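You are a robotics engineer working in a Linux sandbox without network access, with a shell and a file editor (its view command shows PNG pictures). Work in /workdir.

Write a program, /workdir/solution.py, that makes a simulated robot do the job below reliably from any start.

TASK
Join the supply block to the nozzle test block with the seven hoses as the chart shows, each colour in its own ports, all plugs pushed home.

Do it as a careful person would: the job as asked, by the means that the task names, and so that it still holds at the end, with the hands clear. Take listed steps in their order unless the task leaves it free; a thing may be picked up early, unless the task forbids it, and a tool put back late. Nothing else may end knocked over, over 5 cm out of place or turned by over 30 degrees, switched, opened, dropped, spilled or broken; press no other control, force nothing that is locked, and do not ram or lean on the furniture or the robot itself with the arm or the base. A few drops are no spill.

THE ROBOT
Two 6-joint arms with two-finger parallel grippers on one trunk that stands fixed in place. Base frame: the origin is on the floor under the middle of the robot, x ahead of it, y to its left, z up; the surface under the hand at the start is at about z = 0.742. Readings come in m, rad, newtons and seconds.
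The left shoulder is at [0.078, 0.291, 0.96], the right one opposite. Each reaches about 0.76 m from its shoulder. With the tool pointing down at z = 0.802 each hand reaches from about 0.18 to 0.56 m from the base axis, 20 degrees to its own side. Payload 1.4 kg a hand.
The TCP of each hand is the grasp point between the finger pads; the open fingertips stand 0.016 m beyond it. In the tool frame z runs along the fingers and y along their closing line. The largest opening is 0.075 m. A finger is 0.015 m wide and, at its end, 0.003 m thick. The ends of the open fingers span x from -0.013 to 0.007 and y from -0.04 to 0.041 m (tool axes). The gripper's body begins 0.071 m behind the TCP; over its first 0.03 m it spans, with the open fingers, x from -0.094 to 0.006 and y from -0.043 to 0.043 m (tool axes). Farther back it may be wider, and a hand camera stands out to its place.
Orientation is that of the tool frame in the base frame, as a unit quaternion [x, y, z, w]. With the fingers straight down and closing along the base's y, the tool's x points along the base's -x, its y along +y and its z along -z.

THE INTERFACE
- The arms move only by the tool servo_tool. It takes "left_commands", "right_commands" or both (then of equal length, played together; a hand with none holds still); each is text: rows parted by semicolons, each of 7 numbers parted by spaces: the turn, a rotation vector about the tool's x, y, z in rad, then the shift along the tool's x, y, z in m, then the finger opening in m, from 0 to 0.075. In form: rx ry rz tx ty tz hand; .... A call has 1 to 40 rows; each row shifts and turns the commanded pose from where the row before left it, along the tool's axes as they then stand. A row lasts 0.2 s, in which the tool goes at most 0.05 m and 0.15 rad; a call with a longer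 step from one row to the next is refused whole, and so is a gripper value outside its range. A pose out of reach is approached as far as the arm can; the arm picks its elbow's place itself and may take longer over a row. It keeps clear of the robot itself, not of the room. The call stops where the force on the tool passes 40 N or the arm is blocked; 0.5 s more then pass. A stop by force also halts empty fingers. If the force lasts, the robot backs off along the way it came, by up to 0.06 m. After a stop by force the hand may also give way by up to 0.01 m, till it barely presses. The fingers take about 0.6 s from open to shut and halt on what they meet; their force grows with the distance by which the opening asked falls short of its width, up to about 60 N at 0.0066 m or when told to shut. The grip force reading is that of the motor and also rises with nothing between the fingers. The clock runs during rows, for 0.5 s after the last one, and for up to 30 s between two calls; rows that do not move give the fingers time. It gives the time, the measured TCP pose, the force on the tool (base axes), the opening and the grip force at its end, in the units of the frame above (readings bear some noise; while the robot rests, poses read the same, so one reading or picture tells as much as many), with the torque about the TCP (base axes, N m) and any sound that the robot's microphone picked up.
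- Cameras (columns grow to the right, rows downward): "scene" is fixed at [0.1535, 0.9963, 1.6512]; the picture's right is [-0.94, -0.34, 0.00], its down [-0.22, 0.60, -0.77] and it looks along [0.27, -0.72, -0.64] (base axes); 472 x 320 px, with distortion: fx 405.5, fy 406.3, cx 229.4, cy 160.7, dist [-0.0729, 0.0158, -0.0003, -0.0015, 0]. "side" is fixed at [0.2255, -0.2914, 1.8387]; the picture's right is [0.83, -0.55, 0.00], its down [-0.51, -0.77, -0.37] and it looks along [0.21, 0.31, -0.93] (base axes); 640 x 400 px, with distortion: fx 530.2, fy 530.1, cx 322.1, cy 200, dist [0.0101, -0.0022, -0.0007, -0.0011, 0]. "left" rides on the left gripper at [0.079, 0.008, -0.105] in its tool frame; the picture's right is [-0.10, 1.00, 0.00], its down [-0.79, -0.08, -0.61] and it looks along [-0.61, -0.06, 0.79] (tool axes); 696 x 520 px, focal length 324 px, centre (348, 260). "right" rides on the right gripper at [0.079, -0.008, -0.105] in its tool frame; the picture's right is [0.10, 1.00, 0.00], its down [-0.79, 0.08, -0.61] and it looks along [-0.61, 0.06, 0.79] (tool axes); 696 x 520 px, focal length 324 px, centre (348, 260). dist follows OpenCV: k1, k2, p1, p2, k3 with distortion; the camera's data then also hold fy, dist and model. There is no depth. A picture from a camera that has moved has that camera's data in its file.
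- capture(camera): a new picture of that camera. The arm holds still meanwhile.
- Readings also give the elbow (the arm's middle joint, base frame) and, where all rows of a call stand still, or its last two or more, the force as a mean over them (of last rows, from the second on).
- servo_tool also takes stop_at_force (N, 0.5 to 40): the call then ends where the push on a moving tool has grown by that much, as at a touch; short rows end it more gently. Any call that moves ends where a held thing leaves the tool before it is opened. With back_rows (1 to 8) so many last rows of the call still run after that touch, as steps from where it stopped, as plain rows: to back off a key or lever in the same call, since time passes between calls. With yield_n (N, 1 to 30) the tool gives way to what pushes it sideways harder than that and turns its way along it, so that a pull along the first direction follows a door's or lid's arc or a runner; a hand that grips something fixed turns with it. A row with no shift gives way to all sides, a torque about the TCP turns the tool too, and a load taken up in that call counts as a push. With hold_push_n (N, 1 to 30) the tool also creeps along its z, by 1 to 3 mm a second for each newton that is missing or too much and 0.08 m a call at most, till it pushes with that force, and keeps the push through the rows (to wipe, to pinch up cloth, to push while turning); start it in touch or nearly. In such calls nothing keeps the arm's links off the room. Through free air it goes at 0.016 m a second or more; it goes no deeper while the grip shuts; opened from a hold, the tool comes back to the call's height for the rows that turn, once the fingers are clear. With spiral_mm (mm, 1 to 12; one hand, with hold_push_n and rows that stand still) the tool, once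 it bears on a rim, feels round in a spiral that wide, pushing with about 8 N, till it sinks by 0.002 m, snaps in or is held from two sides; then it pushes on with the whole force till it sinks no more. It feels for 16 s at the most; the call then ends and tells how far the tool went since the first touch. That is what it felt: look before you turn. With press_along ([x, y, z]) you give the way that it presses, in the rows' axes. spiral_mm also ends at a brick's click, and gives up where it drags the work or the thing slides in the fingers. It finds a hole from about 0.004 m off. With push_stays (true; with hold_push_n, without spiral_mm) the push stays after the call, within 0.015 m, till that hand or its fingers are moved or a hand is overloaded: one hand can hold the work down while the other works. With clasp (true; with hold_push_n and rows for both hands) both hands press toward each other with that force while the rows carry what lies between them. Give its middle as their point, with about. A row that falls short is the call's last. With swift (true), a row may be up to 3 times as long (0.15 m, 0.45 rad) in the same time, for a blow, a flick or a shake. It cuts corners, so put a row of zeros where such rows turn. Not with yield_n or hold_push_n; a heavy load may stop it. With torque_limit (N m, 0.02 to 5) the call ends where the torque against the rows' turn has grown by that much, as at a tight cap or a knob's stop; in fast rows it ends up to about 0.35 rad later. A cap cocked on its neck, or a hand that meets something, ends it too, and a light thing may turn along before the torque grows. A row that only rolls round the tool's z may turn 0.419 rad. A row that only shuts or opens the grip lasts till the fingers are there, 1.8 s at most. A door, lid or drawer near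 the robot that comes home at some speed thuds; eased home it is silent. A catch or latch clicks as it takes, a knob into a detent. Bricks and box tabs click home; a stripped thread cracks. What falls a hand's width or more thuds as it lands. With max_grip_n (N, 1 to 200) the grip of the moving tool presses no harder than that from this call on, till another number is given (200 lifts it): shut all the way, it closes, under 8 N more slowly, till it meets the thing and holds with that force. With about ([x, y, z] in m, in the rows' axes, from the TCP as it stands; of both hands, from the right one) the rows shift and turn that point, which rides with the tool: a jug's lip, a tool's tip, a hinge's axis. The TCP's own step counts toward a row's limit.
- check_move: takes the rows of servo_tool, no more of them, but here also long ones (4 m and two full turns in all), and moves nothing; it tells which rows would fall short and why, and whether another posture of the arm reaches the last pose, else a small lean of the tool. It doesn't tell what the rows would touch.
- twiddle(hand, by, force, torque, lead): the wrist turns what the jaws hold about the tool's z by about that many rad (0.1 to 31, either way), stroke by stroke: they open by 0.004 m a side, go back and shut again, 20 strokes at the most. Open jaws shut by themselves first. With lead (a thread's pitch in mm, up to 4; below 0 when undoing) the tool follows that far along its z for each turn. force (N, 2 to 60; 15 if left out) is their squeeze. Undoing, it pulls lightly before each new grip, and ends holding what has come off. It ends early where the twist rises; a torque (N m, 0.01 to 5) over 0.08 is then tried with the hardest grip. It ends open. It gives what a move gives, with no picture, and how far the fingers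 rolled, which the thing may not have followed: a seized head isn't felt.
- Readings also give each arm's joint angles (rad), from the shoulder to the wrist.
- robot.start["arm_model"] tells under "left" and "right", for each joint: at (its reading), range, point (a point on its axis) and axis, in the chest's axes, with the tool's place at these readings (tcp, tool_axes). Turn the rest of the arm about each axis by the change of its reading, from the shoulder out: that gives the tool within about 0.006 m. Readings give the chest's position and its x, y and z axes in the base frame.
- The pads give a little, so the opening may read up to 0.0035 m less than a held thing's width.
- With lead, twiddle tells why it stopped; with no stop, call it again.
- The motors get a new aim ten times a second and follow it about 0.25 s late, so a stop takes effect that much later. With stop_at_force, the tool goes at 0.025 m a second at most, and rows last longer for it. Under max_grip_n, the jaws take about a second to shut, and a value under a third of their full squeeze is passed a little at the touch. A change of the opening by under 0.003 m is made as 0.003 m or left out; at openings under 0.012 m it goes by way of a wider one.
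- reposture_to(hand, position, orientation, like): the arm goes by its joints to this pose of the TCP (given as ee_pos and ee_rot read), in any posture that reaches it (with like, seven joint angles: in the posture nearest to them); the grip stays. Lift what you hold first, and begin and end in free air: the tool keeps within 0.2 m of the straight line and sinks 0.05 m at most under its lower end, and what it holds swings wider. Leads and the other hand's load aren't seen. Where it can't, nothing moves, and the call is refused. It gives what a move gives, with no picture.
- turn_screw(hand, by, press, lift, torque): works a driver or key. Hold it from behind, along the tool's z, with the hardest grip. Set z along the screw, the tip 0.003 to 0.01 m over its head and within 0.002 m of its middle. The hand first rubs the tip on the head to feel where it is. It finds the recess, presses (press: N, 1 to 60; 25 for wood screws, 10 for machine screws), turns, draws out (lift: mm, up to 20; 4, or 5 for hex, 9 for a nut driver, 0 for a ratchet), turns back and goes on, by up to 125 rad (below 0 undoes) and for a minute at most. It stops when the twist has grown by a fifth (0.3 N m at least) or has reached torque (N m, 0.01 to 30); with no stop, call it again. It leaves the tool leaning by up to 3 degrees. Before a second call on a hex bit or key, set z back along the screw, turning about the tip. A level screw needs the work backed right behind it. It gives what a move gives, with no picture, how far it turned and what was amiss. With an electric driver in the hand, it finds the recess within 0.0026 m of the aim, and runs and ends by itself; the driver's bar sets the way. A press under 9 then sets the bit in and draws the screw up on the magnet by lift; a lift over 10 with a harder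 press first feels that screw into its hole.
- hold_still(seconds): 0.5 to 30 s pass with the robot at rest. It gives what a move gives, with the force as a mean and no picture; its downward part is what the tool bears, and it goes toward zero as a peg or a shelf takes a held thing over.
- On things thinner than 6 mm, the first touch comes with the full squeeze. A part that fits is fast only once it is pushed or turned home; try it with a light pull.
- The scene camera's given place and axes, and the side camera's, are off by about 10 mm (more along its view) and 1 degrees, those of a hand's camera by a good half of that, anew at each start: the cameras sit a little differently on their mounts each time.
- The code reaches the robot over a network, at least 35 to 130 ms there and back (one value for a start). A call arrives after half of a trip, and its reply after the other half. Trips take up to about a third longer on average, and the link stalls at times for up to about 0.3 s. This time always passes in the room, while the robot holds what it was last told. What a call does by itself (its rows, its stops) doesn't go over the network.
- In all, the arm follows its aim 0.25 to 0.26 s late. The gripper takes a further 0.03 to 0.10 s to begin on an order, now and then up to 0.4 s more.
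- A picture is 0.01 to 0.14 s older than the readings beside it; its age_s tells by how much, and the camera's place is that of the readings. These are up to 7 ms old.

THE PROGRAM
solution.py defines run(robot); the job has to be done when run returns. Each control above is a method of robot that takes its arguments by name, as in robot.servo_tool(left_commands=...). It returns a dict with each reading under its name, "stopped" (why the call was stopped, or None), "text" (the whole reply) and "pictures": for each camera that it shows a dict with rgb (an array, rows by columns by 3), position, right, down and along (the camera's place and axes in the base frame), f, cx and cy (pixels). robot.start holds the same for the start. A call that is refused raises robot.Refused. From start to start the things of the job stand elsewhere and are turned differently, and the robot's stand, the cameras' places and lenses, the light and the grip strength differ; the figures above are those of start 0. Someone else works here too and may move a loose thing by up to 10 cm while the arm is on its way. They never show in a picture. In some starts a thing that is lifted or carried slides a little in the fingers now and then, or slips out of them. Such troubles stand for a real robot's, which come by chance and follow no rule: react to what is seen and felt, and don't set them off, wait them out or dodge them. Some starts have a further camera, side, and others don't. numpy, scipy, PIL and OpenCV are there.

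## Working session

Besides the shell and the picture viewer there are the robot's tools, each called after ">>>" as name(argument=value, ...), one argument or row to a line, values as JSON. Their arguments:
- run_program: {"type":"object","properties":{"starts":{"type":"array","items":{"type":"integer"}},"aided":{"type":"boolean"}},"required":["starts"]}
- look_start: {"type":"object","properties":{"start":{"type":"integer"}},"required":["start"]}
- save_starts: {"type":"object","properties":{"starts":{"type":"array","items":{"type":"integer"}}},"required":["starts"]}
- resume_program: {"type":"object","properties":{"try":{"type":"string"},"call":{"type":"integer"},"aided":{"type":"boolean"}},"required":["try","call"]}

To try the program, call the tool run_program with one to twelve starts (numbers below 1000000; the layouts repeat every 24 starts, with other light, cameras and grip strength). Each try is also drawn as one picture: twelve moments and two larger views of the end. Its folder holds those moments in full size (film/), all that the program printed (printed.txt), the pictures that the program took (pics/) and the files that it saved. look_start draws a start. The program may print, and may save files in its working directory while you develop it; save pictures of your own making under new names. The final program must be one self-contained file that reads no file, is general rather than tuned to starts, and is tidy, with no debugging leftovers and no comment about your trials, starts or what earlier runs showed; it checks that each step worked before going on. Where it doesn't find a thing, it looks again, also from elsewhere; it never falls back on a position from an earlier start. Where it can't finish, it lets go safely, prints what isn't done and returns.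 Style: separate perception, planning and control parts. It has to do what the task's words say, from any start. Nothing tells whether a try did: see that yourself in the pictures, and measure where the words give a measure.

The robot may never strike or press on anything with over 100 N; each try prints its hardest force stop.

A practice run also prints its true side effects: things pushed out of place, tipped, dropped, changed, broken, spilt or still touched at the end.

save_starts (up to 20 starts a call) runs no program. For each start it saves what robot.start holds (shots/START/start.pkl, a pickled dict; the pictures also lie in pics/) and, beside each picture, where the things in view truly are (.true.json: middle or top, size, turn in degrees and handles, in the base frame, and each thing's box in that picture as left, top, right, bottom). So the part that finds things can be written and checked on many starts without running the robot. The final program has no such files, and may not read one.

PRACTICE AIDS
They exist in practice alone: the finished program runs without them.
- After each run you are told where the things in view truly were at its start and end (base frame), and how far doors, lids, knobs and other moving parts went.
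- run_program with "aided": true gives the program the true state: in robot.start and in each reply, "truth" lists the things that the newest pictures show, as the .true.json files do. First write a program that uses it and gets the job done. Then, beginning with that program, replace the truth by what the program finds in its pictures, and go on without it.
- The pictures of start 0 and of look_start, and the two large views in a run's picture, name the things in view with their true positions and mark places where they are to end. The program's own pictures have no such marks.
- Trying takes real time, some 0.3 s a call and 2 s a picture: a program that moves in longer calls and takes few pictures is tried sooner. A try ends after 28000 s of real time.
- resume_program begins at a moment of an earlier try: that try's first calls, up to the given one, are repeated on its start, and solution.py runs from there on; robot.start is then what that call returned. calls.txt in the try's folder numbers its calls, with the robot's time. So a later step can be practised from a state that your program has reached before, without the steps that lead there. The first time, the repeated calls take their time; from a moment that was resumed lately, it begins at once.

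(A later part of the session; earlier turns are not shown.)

```bash
cd /workdir; cat src/a_model.py src/b_ports.py
```

```text
"""Joins the supply block to the nozzle test block with seven hoses.

The hand cameras first survey the fourteen ports, which also calibrates both arms. Then, hose by
hose, one hand picks up a plug, the other takes the dangling plug, and each in turn sets its plug
on its port, watched by both cameras, and pushes it in till it snaps.
"""
import re
from collections import Counter
from contextlib import suppress
from dataclasses import dataclass, field
from functools import cached_property
from itertools import combinations, product

import cv2
import numpy as np
from scipy.optimize import least_squares
from scipy.spatial import cKDTree
from scipy.spatial.transform import Rotation

# ======================================================================================
# The job and its parts
# ======================================================================================

HANDS = ("left", "right")
SIDE = {"left": 1.0, "right": -1.0}
OTHER = {"left": "right", "right": "left"}
# Each hand serves the block on its own side. Ports are listed from the robot outward.
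PORT_NAMES = {
    "left": ["ARGON", "WARM", "COLD", "P4", "P3", "P2", "P1"],
    "right": ["OUT", "IN", "GAS", "N4", "N3", "N2", "N1"],
}
# The hose chart, with the farthest ports first.
CHART = {
    "yellow": {"left": "P2", "right": "N1"},
    "white": {"left": "P1", "right": "N2"},
    "black": {"left": "P4", "right": "N3"},
    "orange": {"left": "P3", "right": "N4"},
    "green": {"left": "ARGON", "right": "GAS"},
    "blue": {"left": "COLD", "right": "IN"},
    "red": {"left": "WARM", "right": "OUT"},
}
PORT_PITCH = 0.036
ROW_GAP = 0.124
TABLE_Z = 0.740
BLOCK_TOP = 0.774
BARREL_RADIUS = 0.007
TIP_REACH = 0.021  # from a plug's middle to the tip of its pin
SEATED_RISE = 0.013  # from a port to the middle of a plug that is home in it
UP = np.array([0.0, 0.0, 1.0])


class Setback(Exception):
    """A step did not work."""


def port_index(hand, colour):
    """The number, among all fourteen, of the port for that hose on that hand's block."""
    return 7 * HANDS.index(hand) + PORT_NAMES[hand].index(CHART[colour][hand])


# ======================================================================================
# Geometry and the robot's build
# ======================================================================================

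JOINT_LOW = np.array([-2.583, -1.535, 0.45, -1.535, 0.035, -2.059])
JOINT_HIGH = np.array([3.019, 2.059, 3.054, 1.535, 3.106, 2.059])
STIFFNESS = np.array([80.0, 80.0, 80.0, 10.0, 10.0, 10.0])  # N m / rad
STICTION = np.array([0.0035, 0.007, 0.003, 0.0055, 0.0055, 0.003])  # rad of lag by friction
WIDE_OPEN = 0.075
FINGERTIPS = np.array([[0.0065, -0.0393, 0.0155], [0.0065, 0.0393, 0.0155]])  # when wide open
FOCAL = 324.1
CENTRE = np.array([347.5, 259.5])
PICTURE_SIZE = np.array([696, 520])


def unit(v):
    return v / np.maximum(np.linalg.norm(v, axis=-1, keepdims=True), 1e-9)


def turn(axis, angle):
    """Rotation matrices about the coordinate axis of that index."""
    i, j = (axis + 1) % 3, (axis + 2) % 3
    matrix = np.zeros(np.shape(angle) + (3, 3))
    matrix[..., axis, axis] = 1.0
    matrix[..., i, i] = matrix[..., j, j] = np.cos(angle)
    matrix[..., j, i] = np.sin(angle)
    matrix[..., i, j] = -matrix[..., j, i]
    return matrix


def rotation(vector):
    return Rotation.from_rotvec(vector).as_matrix()


def swing_to(start, goal):
    """The least rotation that takes one unit vector to another."""
    return rotation(unit(np.cross(start, goal)) * np.arccos(np.clip(start @ goal, -1, 1)))


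def degrees_between(first, second):
    return np.degrees(np.arccos(np.clip((unit(first) * unit(second)).sum(axis=-1), -1, 1)))


def grid(*values):
    """All combinations of the values, as one flat array for each."""
    return [part.ravel() for part in np.meshgrid(*values, indexing="ij")]


def frame(axes, origin):
    matrix = np.zeros(np.broadcast_shapes(np.shape(axes)[:-2], np.shape(origin)[:-1]) + (4, 4))
    matrix[..., :3, :3] = axes
    matrix[..., :3, 3] = origin
    matrix[..., 3, 3] = 1.0
    return matrix


def shifted(pose, offset):
    return frame(pose[..., :3, :3], pose[..., :3, 3] + offset)


def apply(pose, points):
    """Points carried along by one pose, or by each of several."""
    origin = pose[..., None, :3, 3] if np.ndim(points) > 1 else pose[..., :3, 3]
    return np.asarray(points) @ np.swapaxes(pose[..., :3, :3], -1, -2) + origin


def attitude(heading, tilt):
    """Tool axes with the fingers pointing down, then tilted up toward the heading (degrees)."""
    return turn(2, np.radians(heading)) @ turn(1, np.pi - np.radians(tilt))


CAMERA_MOUNT = {
    "left": frame(rotation([-0.4957, -0.5463, 1.602]), [0.0797, 0.0078, -0.1042]),
    "right": frame(rotation([-0.534, -0.4835, 1.4157]), [0.0794, -0.008, -0.1046]),
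}


def gripper_solids(opening):
    """The corners of both fingers and of the gripper's body, in the tool frame."""
    finger = np.array([[7.5, 0, 16], [3, 0, 16], [-13, 0, 2], [-90, 0, -66], [7.5, 0, -68],
                       [7.5, 2.6, 16], [3, 2.6, 16], [4, 31, -68], [-90, 10, -68]]) / 1000
    finger[:, 1] += opening / 2
    body = np.array(list(product([-0.094, 0.007], [-0.045, 0.045], [-0.065, -0.11])))
    return [finger, finger * [1, -1, 1], body]


def shoulder(hand):
    return np.array([0.06, 0.3 * SIDE[hand], 0.96])


def forward(hand, q):
    """The tool's pose for joint angles q (..., 6)."""
    side = SIDE[hand]
    axes, place = turn(2, -side * q[..., 0]), shoulder(hand)
    place = place + axes @ [0.02, 0.0, 0.0]
    for joint, link in ((1, [0.0, 0.0, 0.264]), (2, [-0.06, 0.0, 0.245]), (3, [0.0, 0.0, 0.0739])):
        axes = axes @ turn(1, q[..., joint])
        place = place + axes @ link
    axes = axes @ turn(0, side * (np.pi / 2 - q[..., 4])) @ turn(2, -side * q[..., 5])
    return frame(axes, place + axes @ [0.044, 0.0, 0.1664])


def inverse(hand, pose):
    """The joint angles for tool poses (..., 4, 4); NaN where out of reach."""
    side, axes = SIDE[hand], pose[..., :3, :3]
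    wrist = pose[..., :3, 3] - axes @ [0.044, 0.0, 0.1664] - shoulder(hand)
    yaw = np.arctan2(wrist[..., 1], wrist[..., 0])
    local = turn(2, -yaw) @ axes
    pitch = np.arctan2(local[..., 0, 2], local[..., 2, 2]) % (2 * np.pi)
    swing = np.arcsin(np.clip(local[..., 1, 2], -1, 1))
    roll = np.arctan2(local[..., 1, 0], local[..., 1, 1])
    out = np.hypot(wrist[..., 0], wrist[..., 1]) - 0.02 - 0.0739 * np.sin(pitch)
    up = wrist[..., 2] - 0.0739 * np.cos(pitch)
    upper, lower = 0.264, np.hypot(0.245, 0.06)
    with np.errstate(invalid="ignore"):
        bend = np.arccos((out**2 + up**2 - upper**2 - lower**2) / (2 * upper * lower))
    lift = np.arctan2(out, up) - np.arctan2(lower * np.sin(bend), upper + lower * np.cos(bend))
    elbow = bend + np.arctan2(0.06, 0.245)
    return np.stack([-side * yaw, lift, elbow, pitch - lift - elbow,
                     np.pi / 2 + side * swing, -side * roll], axis=-1)


def joint_room(q):
    """How far the tightest joint is from its limit; negative where out of reach."""
    return np.nan_to_num(np.minimum(q - JOINT_LOW, JOINT_HIGH - q).min(axis=-1), nan=-1.0)


def levers(hand, q, point):
    """How fast a point of the tool rises with each joint angle (m / rad)."""
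    nudged = q[..., None, :] + 1e-6 * np.eye(7, 6)
    height = (forward(hand, nudged) @ np.append(point, 1.0))[..., 2]
    return (height[..., :6] - height[..., 6:]) / 1e-6


# ======================================================================================
# Perception: pictures, ports and calibration
# ======================================================================================

def pixels(local):
    """Where points given in a camera's frame appear in its picture."""
    return local[..., :2] / np.maximum(local[..., 2:], 1e-3) * FOCAL + CENTRE


def sample(image, uv, interpolation=cv2.INTER_LINEAR):
    """The image's values at pixels (..., 2); zero outside it."""
    flat = np.clip(uv.reshape(-1, 2), -9, 9999).astype(np.float32)
    block = np.pad(flat, ((0, 512 - len(flat) % 512), (0, 0))).reshape(-1, 512, 2)
    values = cv2.remap(image, block, None, interpolation).reshape(-1, *image.shape[2:])
    return values[:len(flat)].reshape(uv.shape[:-1] + image.shape[2:])


# Shares of red, green and blue, and how far they may be off, apart from paling in a highlight.
PAINTS = {
    "white": ([0.350, 0.338, 0.312], 0.06),
    "black": ([0.338, 0.333, 0.329], 0.07),
    "yellow": ([0.510, 0.410, 0.080], 0.075),
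    "orange": ([0.615, 0.290, 0.095], 0.07),
    "red": ([0.670, 0.172, 0.158], 0.085),
    "green": ([0.235, 0.520, 0.245], 0.11),
    "blue": ([0.160, 0.285, 0.555], 0.12),
    "brass": ([0.520, 0.377, 0.103], 0.085),
}


@dataclass
class Picture:
    """A hand camera's picture, with the joint readings and the camera's pose."""

    hand: str
    rgb: np.ndarray
    joints: np.ndarray
    camera: np.ndarray
    grey: np.ndarray  # how the supply block's top looks to this camera
    blinds: list  # convex things that block the view, as corners in the camera's frame
    paints: dict = field(default_factory=dict)

    def local(self, points):
        return (np.asarray(points) - self.camera[:3, 3]) @ self.camera[:3, :3]

    def project(self, points):
        return pixels(self.local(points))

    def rays(self, uv):
        flat = (uv - CENTRE) / FOCAL
        return unit(np.concatenate([flat, np.ones_like(flat[..., :1])], -1) @ self.camera[:3, :3].T)

    def on_level(self, uv, z):
        """Where the rays through these pixels meet the level z."""
        rays = self.rays(uv)
        reach = (z - self.camera[2, 3]) / np.minimum(rays[..., 2:], -1e-3)
        return self.camera[:3, 3] + rays * reach

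    def hide(self, corners):
        """Adds a blind, and drops what was worked out without it."""
        self.blinds, self.paints = self.blinds + [corners], {}
        for name in ("free", "edges", "soft_edges"):
            vars(self).pop(name, None)

    def shows(self, points):
        return sample(self.free, self.project(points)) > 0.5

    @cached_property
    def free(self):
        """1 where no gripper blocks the view."""
        mask = np.ones(self.rgb.shape[:2], np.float32)
        for corners in self.blinds:
            if corners[:, 2].min() > 0.01:
                cv2.fillConvexPoly(mask, cv2.convexHull((8 * pixels(corners)).astype(np.int32)), 0, shift=3)
        return cv2.erode(mask, np.ones((3, 3)))

    @cached_property
    def yellowness(self):
        rgb = self.rgb.astype(np.float32) + 60
        return (rgb[..., 0] + rgb[..., 1] - 2 * rgb[..., 2]) / rgb.sum(axis=2)

    def paint(self, name):
        """How much each pixel looks like that paint, from 0 to 1."""
        if name not in self.paints:
            shade = (cv2.GaussianBlur(self.rgb.astype(np.float32), (0, 0), 0.8) + 1) / np.float32(self.grey)
            total = shade @ np.ones(3, np.float32)
            shares, slack = PAINTS[name]
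            tint, hue = shade / total[..., None] - 1 / 3, np.float32(shares) - 1 / 3
            strength = np.clip(tint @ hue / (hue @ hue), 0.8, 1.0)
            off = (tint - strength[..., None] * hue)**2 @ np.ones(3, np.float32) / slack**2
            brightness = {"white": np.maximum((total - 0.9) / 1.8, 0.2), "black": (2.1 - total) / 0.9}.get(name, 1.0)
            self.paints[name] = (np.exp(-off**2) * np.clip(brightness, 0, 1) * self.free).astype(np.float32)
        return self.paints[name]

    @cached_property
    def edges(self):
        """Edges as the cosine and sine of twice their direction, faint ones almost like strong ones."""
        smooth = cv2.GaussianBlur(np.sqrt(self.rgb / np.float32(self.grey) + 0.03), (0, 0), 0.6)
        dx, dy = (cv2.Scharr(smooth, cv2.CV_32F, *order, scale=1 / 32) for order in ((1, 0), (0, 1)))
        xx, yy, xy = (part @ np.ones(3, np.float32) for part in (dx * dx, dy * dy, dx * dy))
        strongest = cv2.GaussianBlur(cv2.dilate(xx + yy, np.ones((5, 5))), (0, 0), 0.8)
        return np.dstack([yy - xx, -2 * xy]) * (self.free / (strongest + 0.022**2))[..., None]

    @cached_property
    def soft_edges(self):
        return 2 * cv2.GaussianBlur(self.edges, (0, 0), 1.5)


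def ring_shape(x, y):
    """1 on a port's brass hexagon, else 0."""
    size = np.maximum(abs(y), 0.866 * abs(x) + 0.5 * abs(y))
    return ((size > 0.0043) & (size < 0.0078)).astype(np.float32)


def match_peaks(image, template, least):
    """Sub-pixel places (of the template's corner) where it matches, the best first."""
    score = cv2.matchTemplate(image, template, cv2.TM_CCOEFF_NORMED)
    contrast = cv2.matchTemplate(image, template, cv2.TM_CCOEFF) / (template.var() * template.size)
    good = (score == cv2.dilate(score, np.ones((5, 5)))) & (score > least) & (contrast > 0.075)
    peaks = []
    for row, col in sorted(np.argwhere(good[1:-1, 1:-1]) + 1, key=lambda at: -score[tuple(at)]):
        before, at, after = np.array([score[row, col - 1:col + 2], score[row - 1:row + 2, col]]).T
        peaks.append([col, row] + 0.5 * (before - after) / (before - 2 * at + after - 1e-9))
    return peaks


def find_rings(picture):
    """All that looks like a port at the level of the blocks' tops."""
    step, corner = 0.001, np.array([0.15, -0.35, BLOCK_TOP])
    y, x = np.mgrid[:700, :650] * step
    uv = picture.project(corner + np.dstack([x, y, 0 * x])).astype(np.float32)
    plan = cv2.remap(picture.yellowness, uv, None, cv2.INTER_LINEAR)
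    y, x = np.mgrid[-12:13, -12:13] * step
    peaks = match_peaks(plan, cv2.GaussianBlur(ring_shape(x, y), (0, 0), 1.4), 0.62)
    return np.array([corner + step * np.append(peak + 12, 0) for peak in peaks]).reshape(-1, 3)


def find_row(picture):
    """A row of seven evenly spaced ports, from near to far, and the hand whose block it is on."""
    rings = find_rings(picture)[:40]
    for first, last in combinations(rings, 2):
        if abs(np.linalg.norm(last - first) / (6 * PORT_PITCH) - 1) < 0.18:
            gaps = np.linalg.norm(np.linspace(first, last, 7)[:, None] - rings, axis=2)
            if gaps.min(axis=1).max() < 0.005:
                row = np.array(sorted(rings[gaps.argmin(axis=1)], key=lambda ring: ring[0]))
                shade = np.median(sample(picture.rgb, picture.project((row[1:] + row[:-1]) / 2)))
                return row, "left" if shade > np.median(picture.rgb[:200]) else "right"
    return None, None


def port_pixels(picture, port, radius):
    """Where a port shows within that many pixels of where it is expected."""
    centre = picture.project(port)
    rim = picture.project(port + turn(2, np.arange(8) * np.pi / 4) @ [0.0125, 0.0, 0.0])
    half = np.ceil(abs(rim - centre).max(axis=0)).astype(int) + 1
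    low = np.maximum(np.round(centre).astype(int) - half - radius, 0)
    high = np.minimum(np.round(centre).astype(int) + half + radius + 1, PICTURE_SIZE)
    if half.max() > 80 or (high - low < 2 * half + 3).any():
        return []
    fine = np.meshgrid(*[centre[k] - half[k] + (np.arange(6 * half[k] + 3) - 1) / 3 for k in (0, 1)])
    offset = picture.on_level(np.dstack(fine), BLOCK_TOP) - port
    template = cv2.resize(ring_shape(offset[..., 0], offset[..., 1]), tuple(2 * half + 1),
                          interpolation=cv2.INTER_AREA)
    if template.sum() < 12:
        return []
    window = picture.yellowness[low[1]:high[1], low[0]:high[0]]
    peaks = match_peaks(window, cv2.GaussianBlur(template, (0, 0), 0.8), 0.78)
    return [low + half + peak for peak in peaks]


def sight_ports(picture, ports, radius):
    """The indices and pixels of the ports that show, all displaced in much the same way."""
    found = [(k, uv) for k, port in enumerate(ports) for uv in port_pixels(picture, port, radius)]
    if not found:
        return np.zeros(0, int), np.zeros((0, 2))
    index, uv = (np.array(column) for column in zip(*found))
    moves = uv - picture.project(ports[index])
    slack = 2.5 + 0.2 * radius
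    gaps = np.linalg.norm(moves[:, None] - moves, axis=2)
    votes = np.maximum(1 - (gaps / slack)**2, 0).sum(axis=1) - np.linalg.norm(moves, axis=1) / radius
    agreeing = gaps[votes.argmax()] < slack
    return index[agreeing], uv[agreeing]


def find_fingertips(pictures):
    """The pixels of the open fingertips: the tops of what stays dark in all the pictures."""
    low, high, zoom = np.array([200, 170]), np.array([500, 300]), 4
    grey = np.mean([p.rgb[low[1]:high[1], low[0]:high[0]] for p in pictures], axis=(0, 3))
    level = 0.55 * np.percentile(grey[-15:], 15) + 0.45 * np.median(grey)
    dark = cv2.resize(grey, None, fx=zoom, fy=zoom, interpolation=cv2.INTER_CUBIC) < level
    _, labels, stats, _ = cv2.connectedComponentsWithStats(
        cv2.morphologyEx(dark.astype(np.uint8), cv2.MORPH_OPEN, np.ones((9, 9))))
    tips = []
    for label in 1 + np.argsort(-stats[1:, cv2.CC_STAT_AREA])[:2]:
        top = np.argwhere(labels == label)[:30 * zoom**2, ::-1]
        tips.append(low + (top.mean(axis=0) + 0.5) / zoom - [0.5, 2.7])
    return np.array(sorted(tips, key=lambda tip: tip[0]))


def find_grey(pictures, ports):
    """How the supply block's top looks, midway between its ports."""
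    shades = []
    for picture in pictures:
        index, uv = sight_ports(picture, ports[:7], 8)
        between = ((uv[1:] + uv[:-1]) / 2)[np.diff(index) == 1]
        shades.extend(sample(picture.rgb, between))
    if not shades:
        raise Setback("the supply block is not in sight")
    return np.median(shades, axis=0)


class Calibration:
    """The places of the ports, and where hands and cameras truly are for given joint readings.

    Each arm's unknowns: joint offsets (6), joint sag under its own weight (6), the shift and tilt
    of its shoulder (6), and the turn and shift of its camera on the mount (6).
    """

    USUAL = np.array([0.0, -0.012, 0.005, 0.0, 0.0, 0.0, 0.0, -0.038, -0.01, -0.04, 0.0, 0.0,
                      0.0, -0.012, 0.0, 0.0, 0.0, -0.002, 0.0, 0.0, 0.0, 0.0, 0.0, 0.0])
    SPREAD = np.array([0.01, 0.01, 0.012, 0.05, 0.04, 0.04, 1e-3, 0.015, 0.015, 0.02, 0.02, 1e-3,
                       0.005, 0.007, 1e-3, 0.012, 0.005, 0.004, 0.008, 0.008, 0.008, 0.004, 0.004, 0.007])
    WEIGHT_AT = np.array([-0.04, 0.0, -0.11])

    def __init__(self, row, side):
        """Starts from the row of ports on one side."""
        yaw = np.arctan2(*(row[-1] - row[0])[1::-1])
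        across = turn(2, yaw)[:2, 1] * ROW_GAP / 2
        self.rows = np.array([[*(row[3, :2] + (SIDE[hand] - SIDE[side]) * across), yaw] for hand in HANDS])
        self.arms = {hand: self.USUAL.copy() for hand in HANDS}
        self.sightings = {hand: [] for hand in HANDS}
        self.fingertips = {}
        self.grey = {hand: np.full(3, 150.0) for hand in HANDS}

    @property
    def ports(self):
        """The supply block's seven ports, then the nozzle block's."""
        steps = np.arange(-3, 4)[:, None] * PORT_PITCH
        return np.vstack([[x, y, BLOCK_TOP] + steps * [np.cos(yaw), np.sin(yaw), 0.0]
                          for x, y, yaw in self.rows])

    def port(self, hand, colour):
        return self.ports[port_index(hand, colour)]

    def mount(self, hand):
        return CAMERA_MOUNT[hand] @ frame(rotation(self.arms[hand][18:21]), self.arms[hand][21:])

    def _stand(self, hand):
        tilt = rotation(self.arms[hand][12:15])
        return frame(tilt, shoulder(hand) - tilt @ shoulder(hand) + self.arms[hand][15:18])

    def _error(self, hand, q):
        return self.arms[hand][:6] + self.arms[hand][6:12] * levers(hand, q, self.WEIGHT_AT)

    def tool(self, hand, q):
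        return self._stand(hand) @ forward(hand, q + self._error(hand, q))

    def camera(self, hand, q):
        return self.tool(hand, q) @ self.mount(hand)

    def joints(self, hand, pose):
        """The joint readings at which the tool truly has this pose."""
        true = inverse(hand, np.linalg.inv(self._stand(hand)) @ pose)
        return true - self._error(hand, true - self.arms[hand][:6])

    def picture(self, hand, rgb, q, opening):
        blinds = [apply(np.linalg.inv(self.mount(hand)), solid) for solid in gripper_solids(opening)]
        return Picture(hand, rgb, q, self.camera(hand, q), self.grey[hand], blinds)

    def add(self, picture, index, uv):
        self.sightings[picture.hand].append((picture.joints, index, uv))

    def misfits(self, hand):
        """For each of the hand's pictures, how far off the ports are foreseen (pixels)."""
        if not self.sightings[hand]:
            return []
        ports = self.ports
        views = np.linalg.inv(self.camera(hand, np.array([q for q, _, _ in self.sightings[hand]])))
        return [pixels(apply(view, ports[index])) - uv
                for view, (_, index, uv) in zip(views, self.sightings[hand])]

    def _residuals(self, unknowns):
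        self.rows = unknowns[:6].reshape(2, 3)
        self.arms = dict(zip(HANDS, unknowns[6:].reshape(2, 24)))
        apart = (self.rows[0] - self.rows[1]) @ turn(2, self.rows[0, 2])
        parts = [(apart - [0.0, ROW_GAP, 0.0]) / [0.003, 0.003, 0.02]]
        for hand in HANDS:
            parts.append((self.arms[hand] - self.USUAL) / self.SPREAD)
            # Noise in the joint readings shifts a picture as a whole.
            for misfit in self.misfits(hand):
                common = misfit.mean(axis=0)
                parts += [common / 0.9, (misfit - common).ravel() / 0.35]
            if hand in self.fingertips:
                foreseen = pixels(apply(np.linalg.inv(self.mount(hand)), FINGERTIPS))
                parts.append((foreseen - self.fingertips[hand]).ravel() / 0.6)
        return np.concatenate(parts)

    def solve(self):
        start = np.concatenate([self.rows.ravel(), *self.arms.values()])
        scale = np.concatenate([np.full(6, 0.02), self.SPREAD, self.SPREAD])
        rough = least_squares(self._residuals, start, x_scale=scale, max_nfev=3).x
        self._residuals(least_squares(self._residuals, rough, x_scale=scale, loss="soft_l1",
                                      f_scale=2.0, max_nfev=4).x)
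```

```bash
cd /workdir; cat src/c_plugs.py src/e_control.py
```

```text
# ======================================================================================
# Perception: plugs
# ======================================================================================

@dataclass
class Plug:
    """A plug's middle, the direction of its pin, and how well it matched the pictures."""

    centre: np.ndarray
    axis: np.ndarray
    score: float = 0.0

    @property
    def tip(self):
        return self.centre + TIP_REACH * self.axis

    @property
    def corners(self):
        """The corners of a box that holds the plug with a little to spare."""
        edges = np.vstack([(TIP_REACH + 0.001) * self.axis, (BARREL_RADIUS + 0.001) * square_to(self.axis)])
        return self.centre + np.array(list(product((-1, 1), repeat=3))) @ edges

    def moved(self, pose):
        return Plug(apply(pose, self.centre), pose[:3, :3] @ self.axis, self.score)


@dataclass
class Belief:
    """Where a plug is expected, with the spreads of its middle and its axis along given axes."""

    plug: Plug
    centre_spread: object
    axis_spread: object
    axes: np.ndarray = field(default_factory=lambda: np.eye(3))

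    def doubt(self, centres, axes):
        off = np.hstack([(centres - self.plug.centre) @ self.axes / self.centre_spread,
                         (axes - self.plug.axis) @ self.axes / self.axis_spread])
        return 0.03 * (np.sqrt(1 + 0.5 * off**2) - 1).sum(axis=1)


def plug_outline():
    """Points on a plug's outline, their tangents and their weights.

    The coordinates run along the plug, across it in the picture, and across it in depth.
    """
    marks = [(20.8, 0, 0, 0, 1, 0, 1.0)]
    for side in (-1, 1):
        marks.append((-22.2, 1.3 * side, -2.7, 0, 1, 0.5 * side, 0.8))
        marks += [(along, 7 * side, 0, 1, 0, 0, 1.0) for along in np.linspace(-9.5, 8.5, 7)]
        marks += [(along, 2.55 * side, 0, 1, 0, 0, 0.8) for along in (13.5, 15.5, 17.5)]
        marks += [(along, (5.6 + 0.1 * along) * side, 0, 1, 0.1 * side, 0, 0.8) for along in (-15, -17, -19.5)]
        for (along, radius), angle in product(((11.4, 5.9), (-12.8, -5.6)), (0.45, 0.75, 1.05)):
            across, deep = radius * np.sin(side * angle), radius * np.cos(angle)
            marks.append((along, across, deep, 0, deep, -across, 1.0))
    marks = np.array(marks)
    return marks[:, :3] / 1000, unit(marks[:, 3:6]) / 1000, marks[:, 6] / marks[:, 6].sum()


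OUTLINE, OUTLINE_TANGENTS, OUTLINE_WEIGHTS = plug_outline()
ON_BARREL = np.array(list(product((-7, -2.5, 2.5, 7.5), (-4.6, 0, 4.6), [0]))) / 1000
BY_BARREL = np.array(list(product((-7, 0, 7, 17), (-10, 10), [0]))) / 1000
ON_FERRULE = np.array(list(product((-15, -19), (-2.6, 0, 2.6), [0]))) / 1000
BY_FERRULE = np.array(list(product((-17, -20), (-5.5, 5.5), [0]))) / 1000


def plug_match(picture, colour, centres, axes, sharp):
    """How well plugs at these places match the picture: by outline, paint and brass ferrule."""
    centres, axes = picture.local(centres), axes @ picture.camera[:3, :3]
    across = unit(np.cross(axes, centres))
    deep = np.cross(across, axes)
    deep *= -np.sign((deep * centres).sum(axis=1) * (axes * centres).sum(axis=1))[:, None]
    basis = np.stack([axes, across, deep], axis=1)

    def seen(points):
        return pixels(centres[:, None] + points @ basis)

    def share(paint, points):
        uv = seen(points)
        return sample(picture.paint(paint), uv).mean(axis=1) / np.maximum(sample(picture.free, uv).mean(axis=1), 0.6)

    uv = seen(OUTLINE)
    du, dv = np.moveaxis(seen(OUTLINE + OUTLINE_TANGENTS) - uv, -1, 0)
    edge = sample(picture.edges, uv, cv2.INTER_CUBIC) if sharp else sample(picture.soft_edges, uv)
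    along = (edge[..., 0] * (du**2 - dv**2) + edge[..., 1] * 2 * du * dv) / (du**2 + dv**2 + 1e-9)
    outline = along @ OUTLINE_WEIGHTS / np.maximum(sample(picture.free, uv) @ OUTLINE_WEIGHTS, 0.7)
    return (0.6 * outline + 0.25 * share(colour, ON_BARREL) - 0.11 * share(colour, BY_BARREL)
            + 0.16 * share("brass", ON_FERRULE) - 0.08 * share("brass", BY_FERRULE))


def is_painted(picture, colour, plug):
    """Whether the plug's barrel shows that colour, and more of it than of any other."""
    across = unit(np.cross(plug.axis, plug.centre - picture.camera[:3, 3]))
    uv = picture.project(plug.centre + ON_BARREL[:, :2] @ [plug.axis, across])
    shares = {other: sample(picture.paint(other), uv).mean() for other in CHART}
    return shares[colour] >= max(0.3, *shares.values())


def square_to(axis):
    """Two unit vectors square to the axis and to each other."""
    first = unit(np.cross(axis, np.eye(3)[np.argmin(abs(axis))]))
    return np.array([first, np.cross(axis, first)])


def fit_plug(pictures, colour, guess, belief, discord=0.002):
    """Refines a guess in one or two pictures; their lines of sight may pass that far apart."""
    rays = [unit(guess.centre - picture.camera[:3, 3]) for picture in pictures]
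    apart = unit(np.cross(rays[0], rays[-1]))
    moves = np.vstack([0.0015 * square_to(rays[0]), 0.004 * rays[0]])
    leans = 0.12 * square_to(guess.axis)

    def rate(steps, sharp):
        centres, axes = guess.centre + steps[:, :3] @ moves, unit(guess.axis + steps[:, 3:5] @ leans)
        matches = [plug_match(picture, colour, centres + k * discord * steps[:, 5:] * apart, axes, sharp)
                   for k, picture in enumerate(pictures)]
        return centres, axes, np.mean(matches, axis=0) - belief.doubt(centres, axes) - 0.005 * steps[:, 5]**2

    random = np.random.default_rng(0)
    mean, scatter = np.zeros(6), np.eye(6)
    for step in range(22):
        trials = random.standard_normal((160, 6)) @ np.linalg.cholesky(scatter).T
        best = trials[np.argsort(-rate(mean + trials, step > 4)[2])[:20]]
        mean, scatter = mean + best.mean(axis=0), 0.35 * scatter + 0.65 * best.T @ best / len(best)
    return Plug(*(part[0] for part in rate(mean[None], True)))


def search_plugs(picture, colour, centres, axes, belief, count=5):
    """The best plugs in one picture near these middles and directions, the best first."""
    centres = centres[sample(picture.paint(colour), picture.project(centres)) > 0.1]
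    centres, axes = np.repeat(centres, len(axes), axis=0), np.tile(axes, (len(centres), 1))
    promise = sum(weight * sample(picture.paint(paint), picture.project(centres + along * axes))
                  for paint, along, weight in ((colour, 0.007, 1), (colour, -0.006, 1), ("brass", -0.017, 2)))
    kept = np.argsort(-promise)[:6000]
    centres, axes = centres[kept], axes[kept]
    scores = plug_match(picture, colour, centres, axes, False) - belief.doubt(centres, axes)
    tips = unit(picture.local(centres + TIP_REACH * axes))
    plugs = []
    while len(plugs) < count and scores.max(initial=0) > 0.15:
        best = scores.argmax()
        plugs.append(fit_plug([picture], colour, Plug(centres[best], axes[best]), belief))
        distance = np.linalg.norm(picture.local(centres[best]))
        scores[np.linalg.norm(tips - tips[best], axis=1) * distance < 0.012] = 0
    distinct = []
    for plug in sorted(plugs, key=lambda plug: -plug.score):
        if all(np.linalg.norm(plug.centre - other.centre) > 0.012 for other in distinct):
            distinct.append(plug)
    return distinct


def lying_plugs(picture, colour, floor):
    """The plugs of that colour that lie flat on these points of the table and the blocks."""
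    plugs = []
    for level in (TABLE_Z, BLOCK_TOP):
        centres = floor[floor[:, 2] == level] + BARREL_RADIUS * UP
        belief = Belief(Plug(centres[0], np.zeros(3)), [np.inf, np.inf, 0.003], [np.inf, np.inf, 0.06])
        plugs += search_plugs(picture, colour, centres, turn(2, np.arange(24) * np.pi / 12)[:, :, 0], belief)
    plugs = [plug for plug in plugs if plug.score > 0.5 and is_painted(picture, colour, plug)]
    rays = [unit(picture.local(plug.centre)) for plug in plugs]
    return [plug for plug, ray in zip(plugs, rays)
            if all(other.score <= plug.score or degrees_between(ray, to_other) > 2 for other, to_other in zip(plugs, rays))]


def plugs_near(picture, colour, belief):
    """The plugs of that colour that one picture shows about where one is expected."""
    sight = belief.plug.centre - picture.camera[:3, 3]
    reach, lean = 2.5 * np.max(belief.centre_spread), 2.0 * np.max(belief.axis_spread)

    def disc(radius, step):
        grid = np.mgrid[-60:61, -60:61].reshape(2, -1).T * step
        return grid[np.linalg.norm(grid, axis=1) <= radius]

    rays = sight + disc(reach, np.clip(reach / 12, 0.001, 0.0025)) @ square_to(unit(sight))
    scales = [scale for scale in 1.12**np.arange(-4, 5) if abs(scale - 1) * np.linalg.norm(sight) <= reach]
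    centres = picture.camera[:3, 3] + np.vstack([scale * rays for scale in scales])
    axes = rotation(disc(lean, max(0.15, lean / 4.2)) @ square_to(belief.plug.axis)) @ belief.plug.axis
    return search_plugs(picture, colour, centres, axes, belief, count=4)


def pair_plugs(pictures, first, second, discord):
    """The plugs in space that a sighting in each picture may show, the best first."""
    eyes = np.array([picture.camera[:3, 3] for picture in pictures])
    plugs = []
    for pair in product(first, second):
        rays = np.array([plug.centre for plug in pair]) - eyes
        scales = np.linalg.lstsq(rays.T * [1, -1], eyes[1] - eyes[0], rcond=None)[0]
        ends = eyes + scales[:, None] * rays
        if np.linalg.norm(ends[0] - ends[1]) < 0.002 + 3 * discord and abs(scales - 1).max() < 0.15:
            # Each picture tells little of how the plug leans along its line of sight.
            normals = unit(np.cross(rays, [plug.axis for plug in pair]))
            axis = np.linalg.solve(normals.T @ normals + 0.03 * np.eye(3), pair[0].axis + pair[1].axis)
            plugs.append(Plug(ends[0], unit(axis), pair[0].score + pair[1].score))
    return sorted(plugs, key=lambda plug: -plug.score)


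def locate_plug(pictures, colour, belief, discord):
    """The plug that fits both pictures best; failing that, the one that the first shows clearly."""
    first, second = (plugs_near(picture, colour, belief) for picture in pictures)
    guesses = pair_plugs(pictures, first, second, discord)[:2] + first[:1] + [belief.plug]
    fits = [fit_plug(pictures, colour, guess, belief, discord) for guess in guesses]
    fits += [Plug(plug.centre, plug.axis, 0.7 * plug.score) for plug in first[:1]]
    return max(fits, key=lambda plug: plug.score)


def fallen_plugs(pictures, colour):
    """The plugs of that colour that both pictures show, however they lie, lean or hang."""
    headings, slopes = grid(np.arange(0, 360, 18), np.arange(15, 140, 25))
    axes = np.vstack([attitude(headings, slopes)[:, :, 2], -UP])
    belief = Belief(Plug(UP, UP), np.inf, np.inf)
    sightings = []
    for picture in pictures:
        uv = 2.0 * np.argwhere(cv2.erode(picture.paint(colour), np.ones((5, 5)))[::2, ::2] > 0.3)[:, ::-1]
        uv = uv[sample(cv2.dilate(picture.paint("brass"), np.ones((51, 51))), uv) > 0.3]
        uv = uv[::1 + len(uv) // 3000]
        centres = np.vstack([picture.on_level(uv, TABLE_Z + rise) for rise in (0.01, 0.04, 0.08, 0.12)])
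        sightings.append(search_plugs(picture, colour, centres, axes, belief, count=8))
    plugs = [fit_plug(pictures, colour, guess, belief, 0.003) for guess in pair_plugs(pictures, *sightings, 0.003)[:4]]
    return [plug for plug in plugs if plug.score > 0.42 and is_painted(pictures[0], colour, plug)]


def seated_plug(port):
    return Plug(port + SEATED_RISE * UP, -UP)


def find_seated(picture, colour, port, spread):
    """The plug that stands in a port, with the picture displaced by about that much."""
    plug = seated_plug(port)
    sight = unit(plug.centre - picture.camera[:3, 3])
    belief = Belief(plug, [spread, spread, 0.0005], 0.005, np.vstack([square_to(sight), sight]).T)
    return fit_plug([picture], colour, plug, belief)


def anchor(picture, ports, seated, near):
    """Corrects the camera's pose by the open ports and the seated plugs, above all near a point."""
    rings = np.delete(ports, list(seated), axis=0)
    index, uv = sight_ports(picture, rings, 9)
    marks = [(rings[k], pixel, 0.3) for k, pixel in zip(index, uv) if picture.shows(rings[k])]
    for k, colour in seated.items():
        plug = seated_plug(ports[k])
        if np.linalg.norm(ports[k] - near) < 2.5 * PORT_PITCH and picture.shows(plug.centre):
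            found = find_seated(picture, colour, ports[k], 0.003)
            if found.score > 0.4:
                marks.append((plug.centre, picture.project(found.centre), 0.6))
    if marks:
        points, uv, noise = (np.array(column) for column in zip(*marks))
        noise = noise * (1 + np.linalg.norm(points - near, axis=1) / 0.08)
        local = picture.local(points)

        def change(x):
            return frame(rotation(0.006 * x[:3]), 0.0015 * x[3:])

        def residuals(x):
            return np.append((pixels(apply(change(x), local)) - uv) / noise[:, None], x)

        best = least_squares(residuals, np.zeros(6), loss="soft_l1").x
        picture.camera = picture.camera @ np.linalg.inv(change(best))
    return len(marks)


# ======================================================================================
# Control
# ======================================================================================

class Arms:
    """Both arms, commanded in joint angles."""

    ROW_SHIFT, ROW_TURN, CALL_ROWS = 0.048, 0.145, 40
    SHAKE = np.array([2.4, -2.0, 1.6, -1.3, 1.0, 0.0])

    def __init__(self, robot):
        self.robot = robot
        self.reply = robot.start
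        self.aim = {hand: self.joints(hand) for hand in HANDS}
        self.opening = {hand: WIDE_OPEN for hand in HANDS}
        self.sounds = Counter()

    def _listen(self, reply):
        self.sounds.update(sound for sound in ("snap", "pop") if sound in str(reply.get("heard")))
        return reply

    def joints(self, hand):
        """The joint readings, averaged with those that the tool's pose reading implies."""
        read = np.delete(self.reply[hand + "_joint angles"], 2)
        axes = Rotation.from_quat(self.reply[hand + "_ee_rot"]).as_matrix()
        implied = inverse(hand, frame(axes, self.reply[hand + "_ee_pos"]))
        return 0.7 * implied + 0.3 * read if abs(implied - read).max() < 0.02 else read

    def width(self, hand):
        return self.reply[hand + "_grip_width"]

    def force(self, hand):
        return np.array(self.reply[hand + "_wrist_force"])

    @staticmethod
    def _steps(hand, path):
        poses = forward(hand, path)
        steps = np.linalg.inv(poses[:-1]) @ poses[1:]
        return np.hstack([Rotation.from_matrix(steps[:, :3, :3]).as_rotvec(), steps[:, :3, 3]])

    def _rows(self, hand, path):
        return ";".join(" ".join(f"{value:.6f}" for value in (*step, self.opening[hand]))
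                        for step in self._steps(hand, path))

    def rows_needed(self, hand, path):
        """For each step of a joint path, the share of a longest row that it takes."""
        steps = self._steps(hand, path)
        return np.maximum(np.linalg.norm(steps[:, :3], axis=1) / self.ROW_TURN,
                          np.linalg.norm(steps[:, 3:], axis=1) / self.ROW_SHIFT)

    def play(self, paths):
        """Runs equally long joint paths, a row for each point. Tells whether they ran to the end."""
        paths = {hand: np.vstack([self.aim[hand], path]) for hand, path in paths.items()}
        if not all(np.isfinite(path).all() for path in paths.values()):
            raise Setback("a pose is out of reach")
        while True:
            need = np.max([self.rows_needed(hand, path) for hand, path in paths.items()], axis=0)
            long = np.flatnonzero(need > 1.0)
            if not long.size:
                break
            paths = {hand: np.insert(path, long + 1, (path[long] + path[long + 1]) / 2, axis=0)
                     for hand, path in paths.items()}
        for first in range(0, len(need), self.CALL_ROWS):
            parts = {hand: path[first:first + self.CALL_ROWS + 1] for hand, path in paths.items()}
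            commands = {hand + "_commands": self._rows(hand, part) for hand, part in parts.items()}
            try:
                self.reply = self._listen(self.robot.servo_tool(**commands))
            except self.robot.Refused as refusal:
                raise Setback(f"a move was refused ({refusal})") from refusal
            # A stop leaves the arms commanded to where they are; a row out of reach, somewhere in that row.
            short = re.search(r"row (\d+)", str([text for key, text in self.reply.items() if "out of reach" in key]))
            for hand, part in parts.items():
                last = part[int(short[1]) - 1:][:2].mean(axis=0) if short else part[-1]
                self.aim[hand] = self.joints(hand) if self.reply["stopped"] else last
            if self.reply["stopped"] or short:
                return False
        return True

    def must_play(self, paths):
        if not self.play(paths):
            raise Setback("the arm was stopped on its way")

    def glide(self, paths, pace, settle=()):
        """Follows joint paths with a gentle start and end, at that share of the top speed.

        The hands to settle then sway about their goals ever less, which frees the joints of friction.
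        """
        effort = np.max([self.rows_needed(hand, path) for hand, path in paths.items()], axis=0)
        marks = np.append(0, np.cumsum(effort + 1e-6))
        share = np.linspace(0, 1, int(np.ceil(marks[-1] / pace)) + 1)[1:]
        wanted = marks[-1] * (share - 0.08 * np.sin(2 * np.pi * share))
        rows = {hand: np.column_stack([np.interp(wanted, marks, angles) for angles in path.T])
                for hand, path in paths.items()}
        if settle:
            rows = {hand: np.vstack([path, path[-1] + (hand in settle) * np.outer(self.SHAKE, STICTION)])
                    for hand, path in rows.items()}
        self.must_play(rows)

    def trust_readings(self, hand):
        """Takes the settled hand's readings for what it is commanded."""
        self.aim[hand] = self.joints(hand)

    def grip(self, hand, opening):
        self.opening[hand] = opening
        self.play({hand: [self.aim[hand]]})

    def wait(self, seconds):
        self.reply = self._listen(self.robot.hold_still(seconds=seconds))

    def capture(self, hand):
        reply = self._listen(self.robot.capture(camera=hand))
        return np.asarray(reply["pictures"][hand]["rgb"], dtype=np.uint8)
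```

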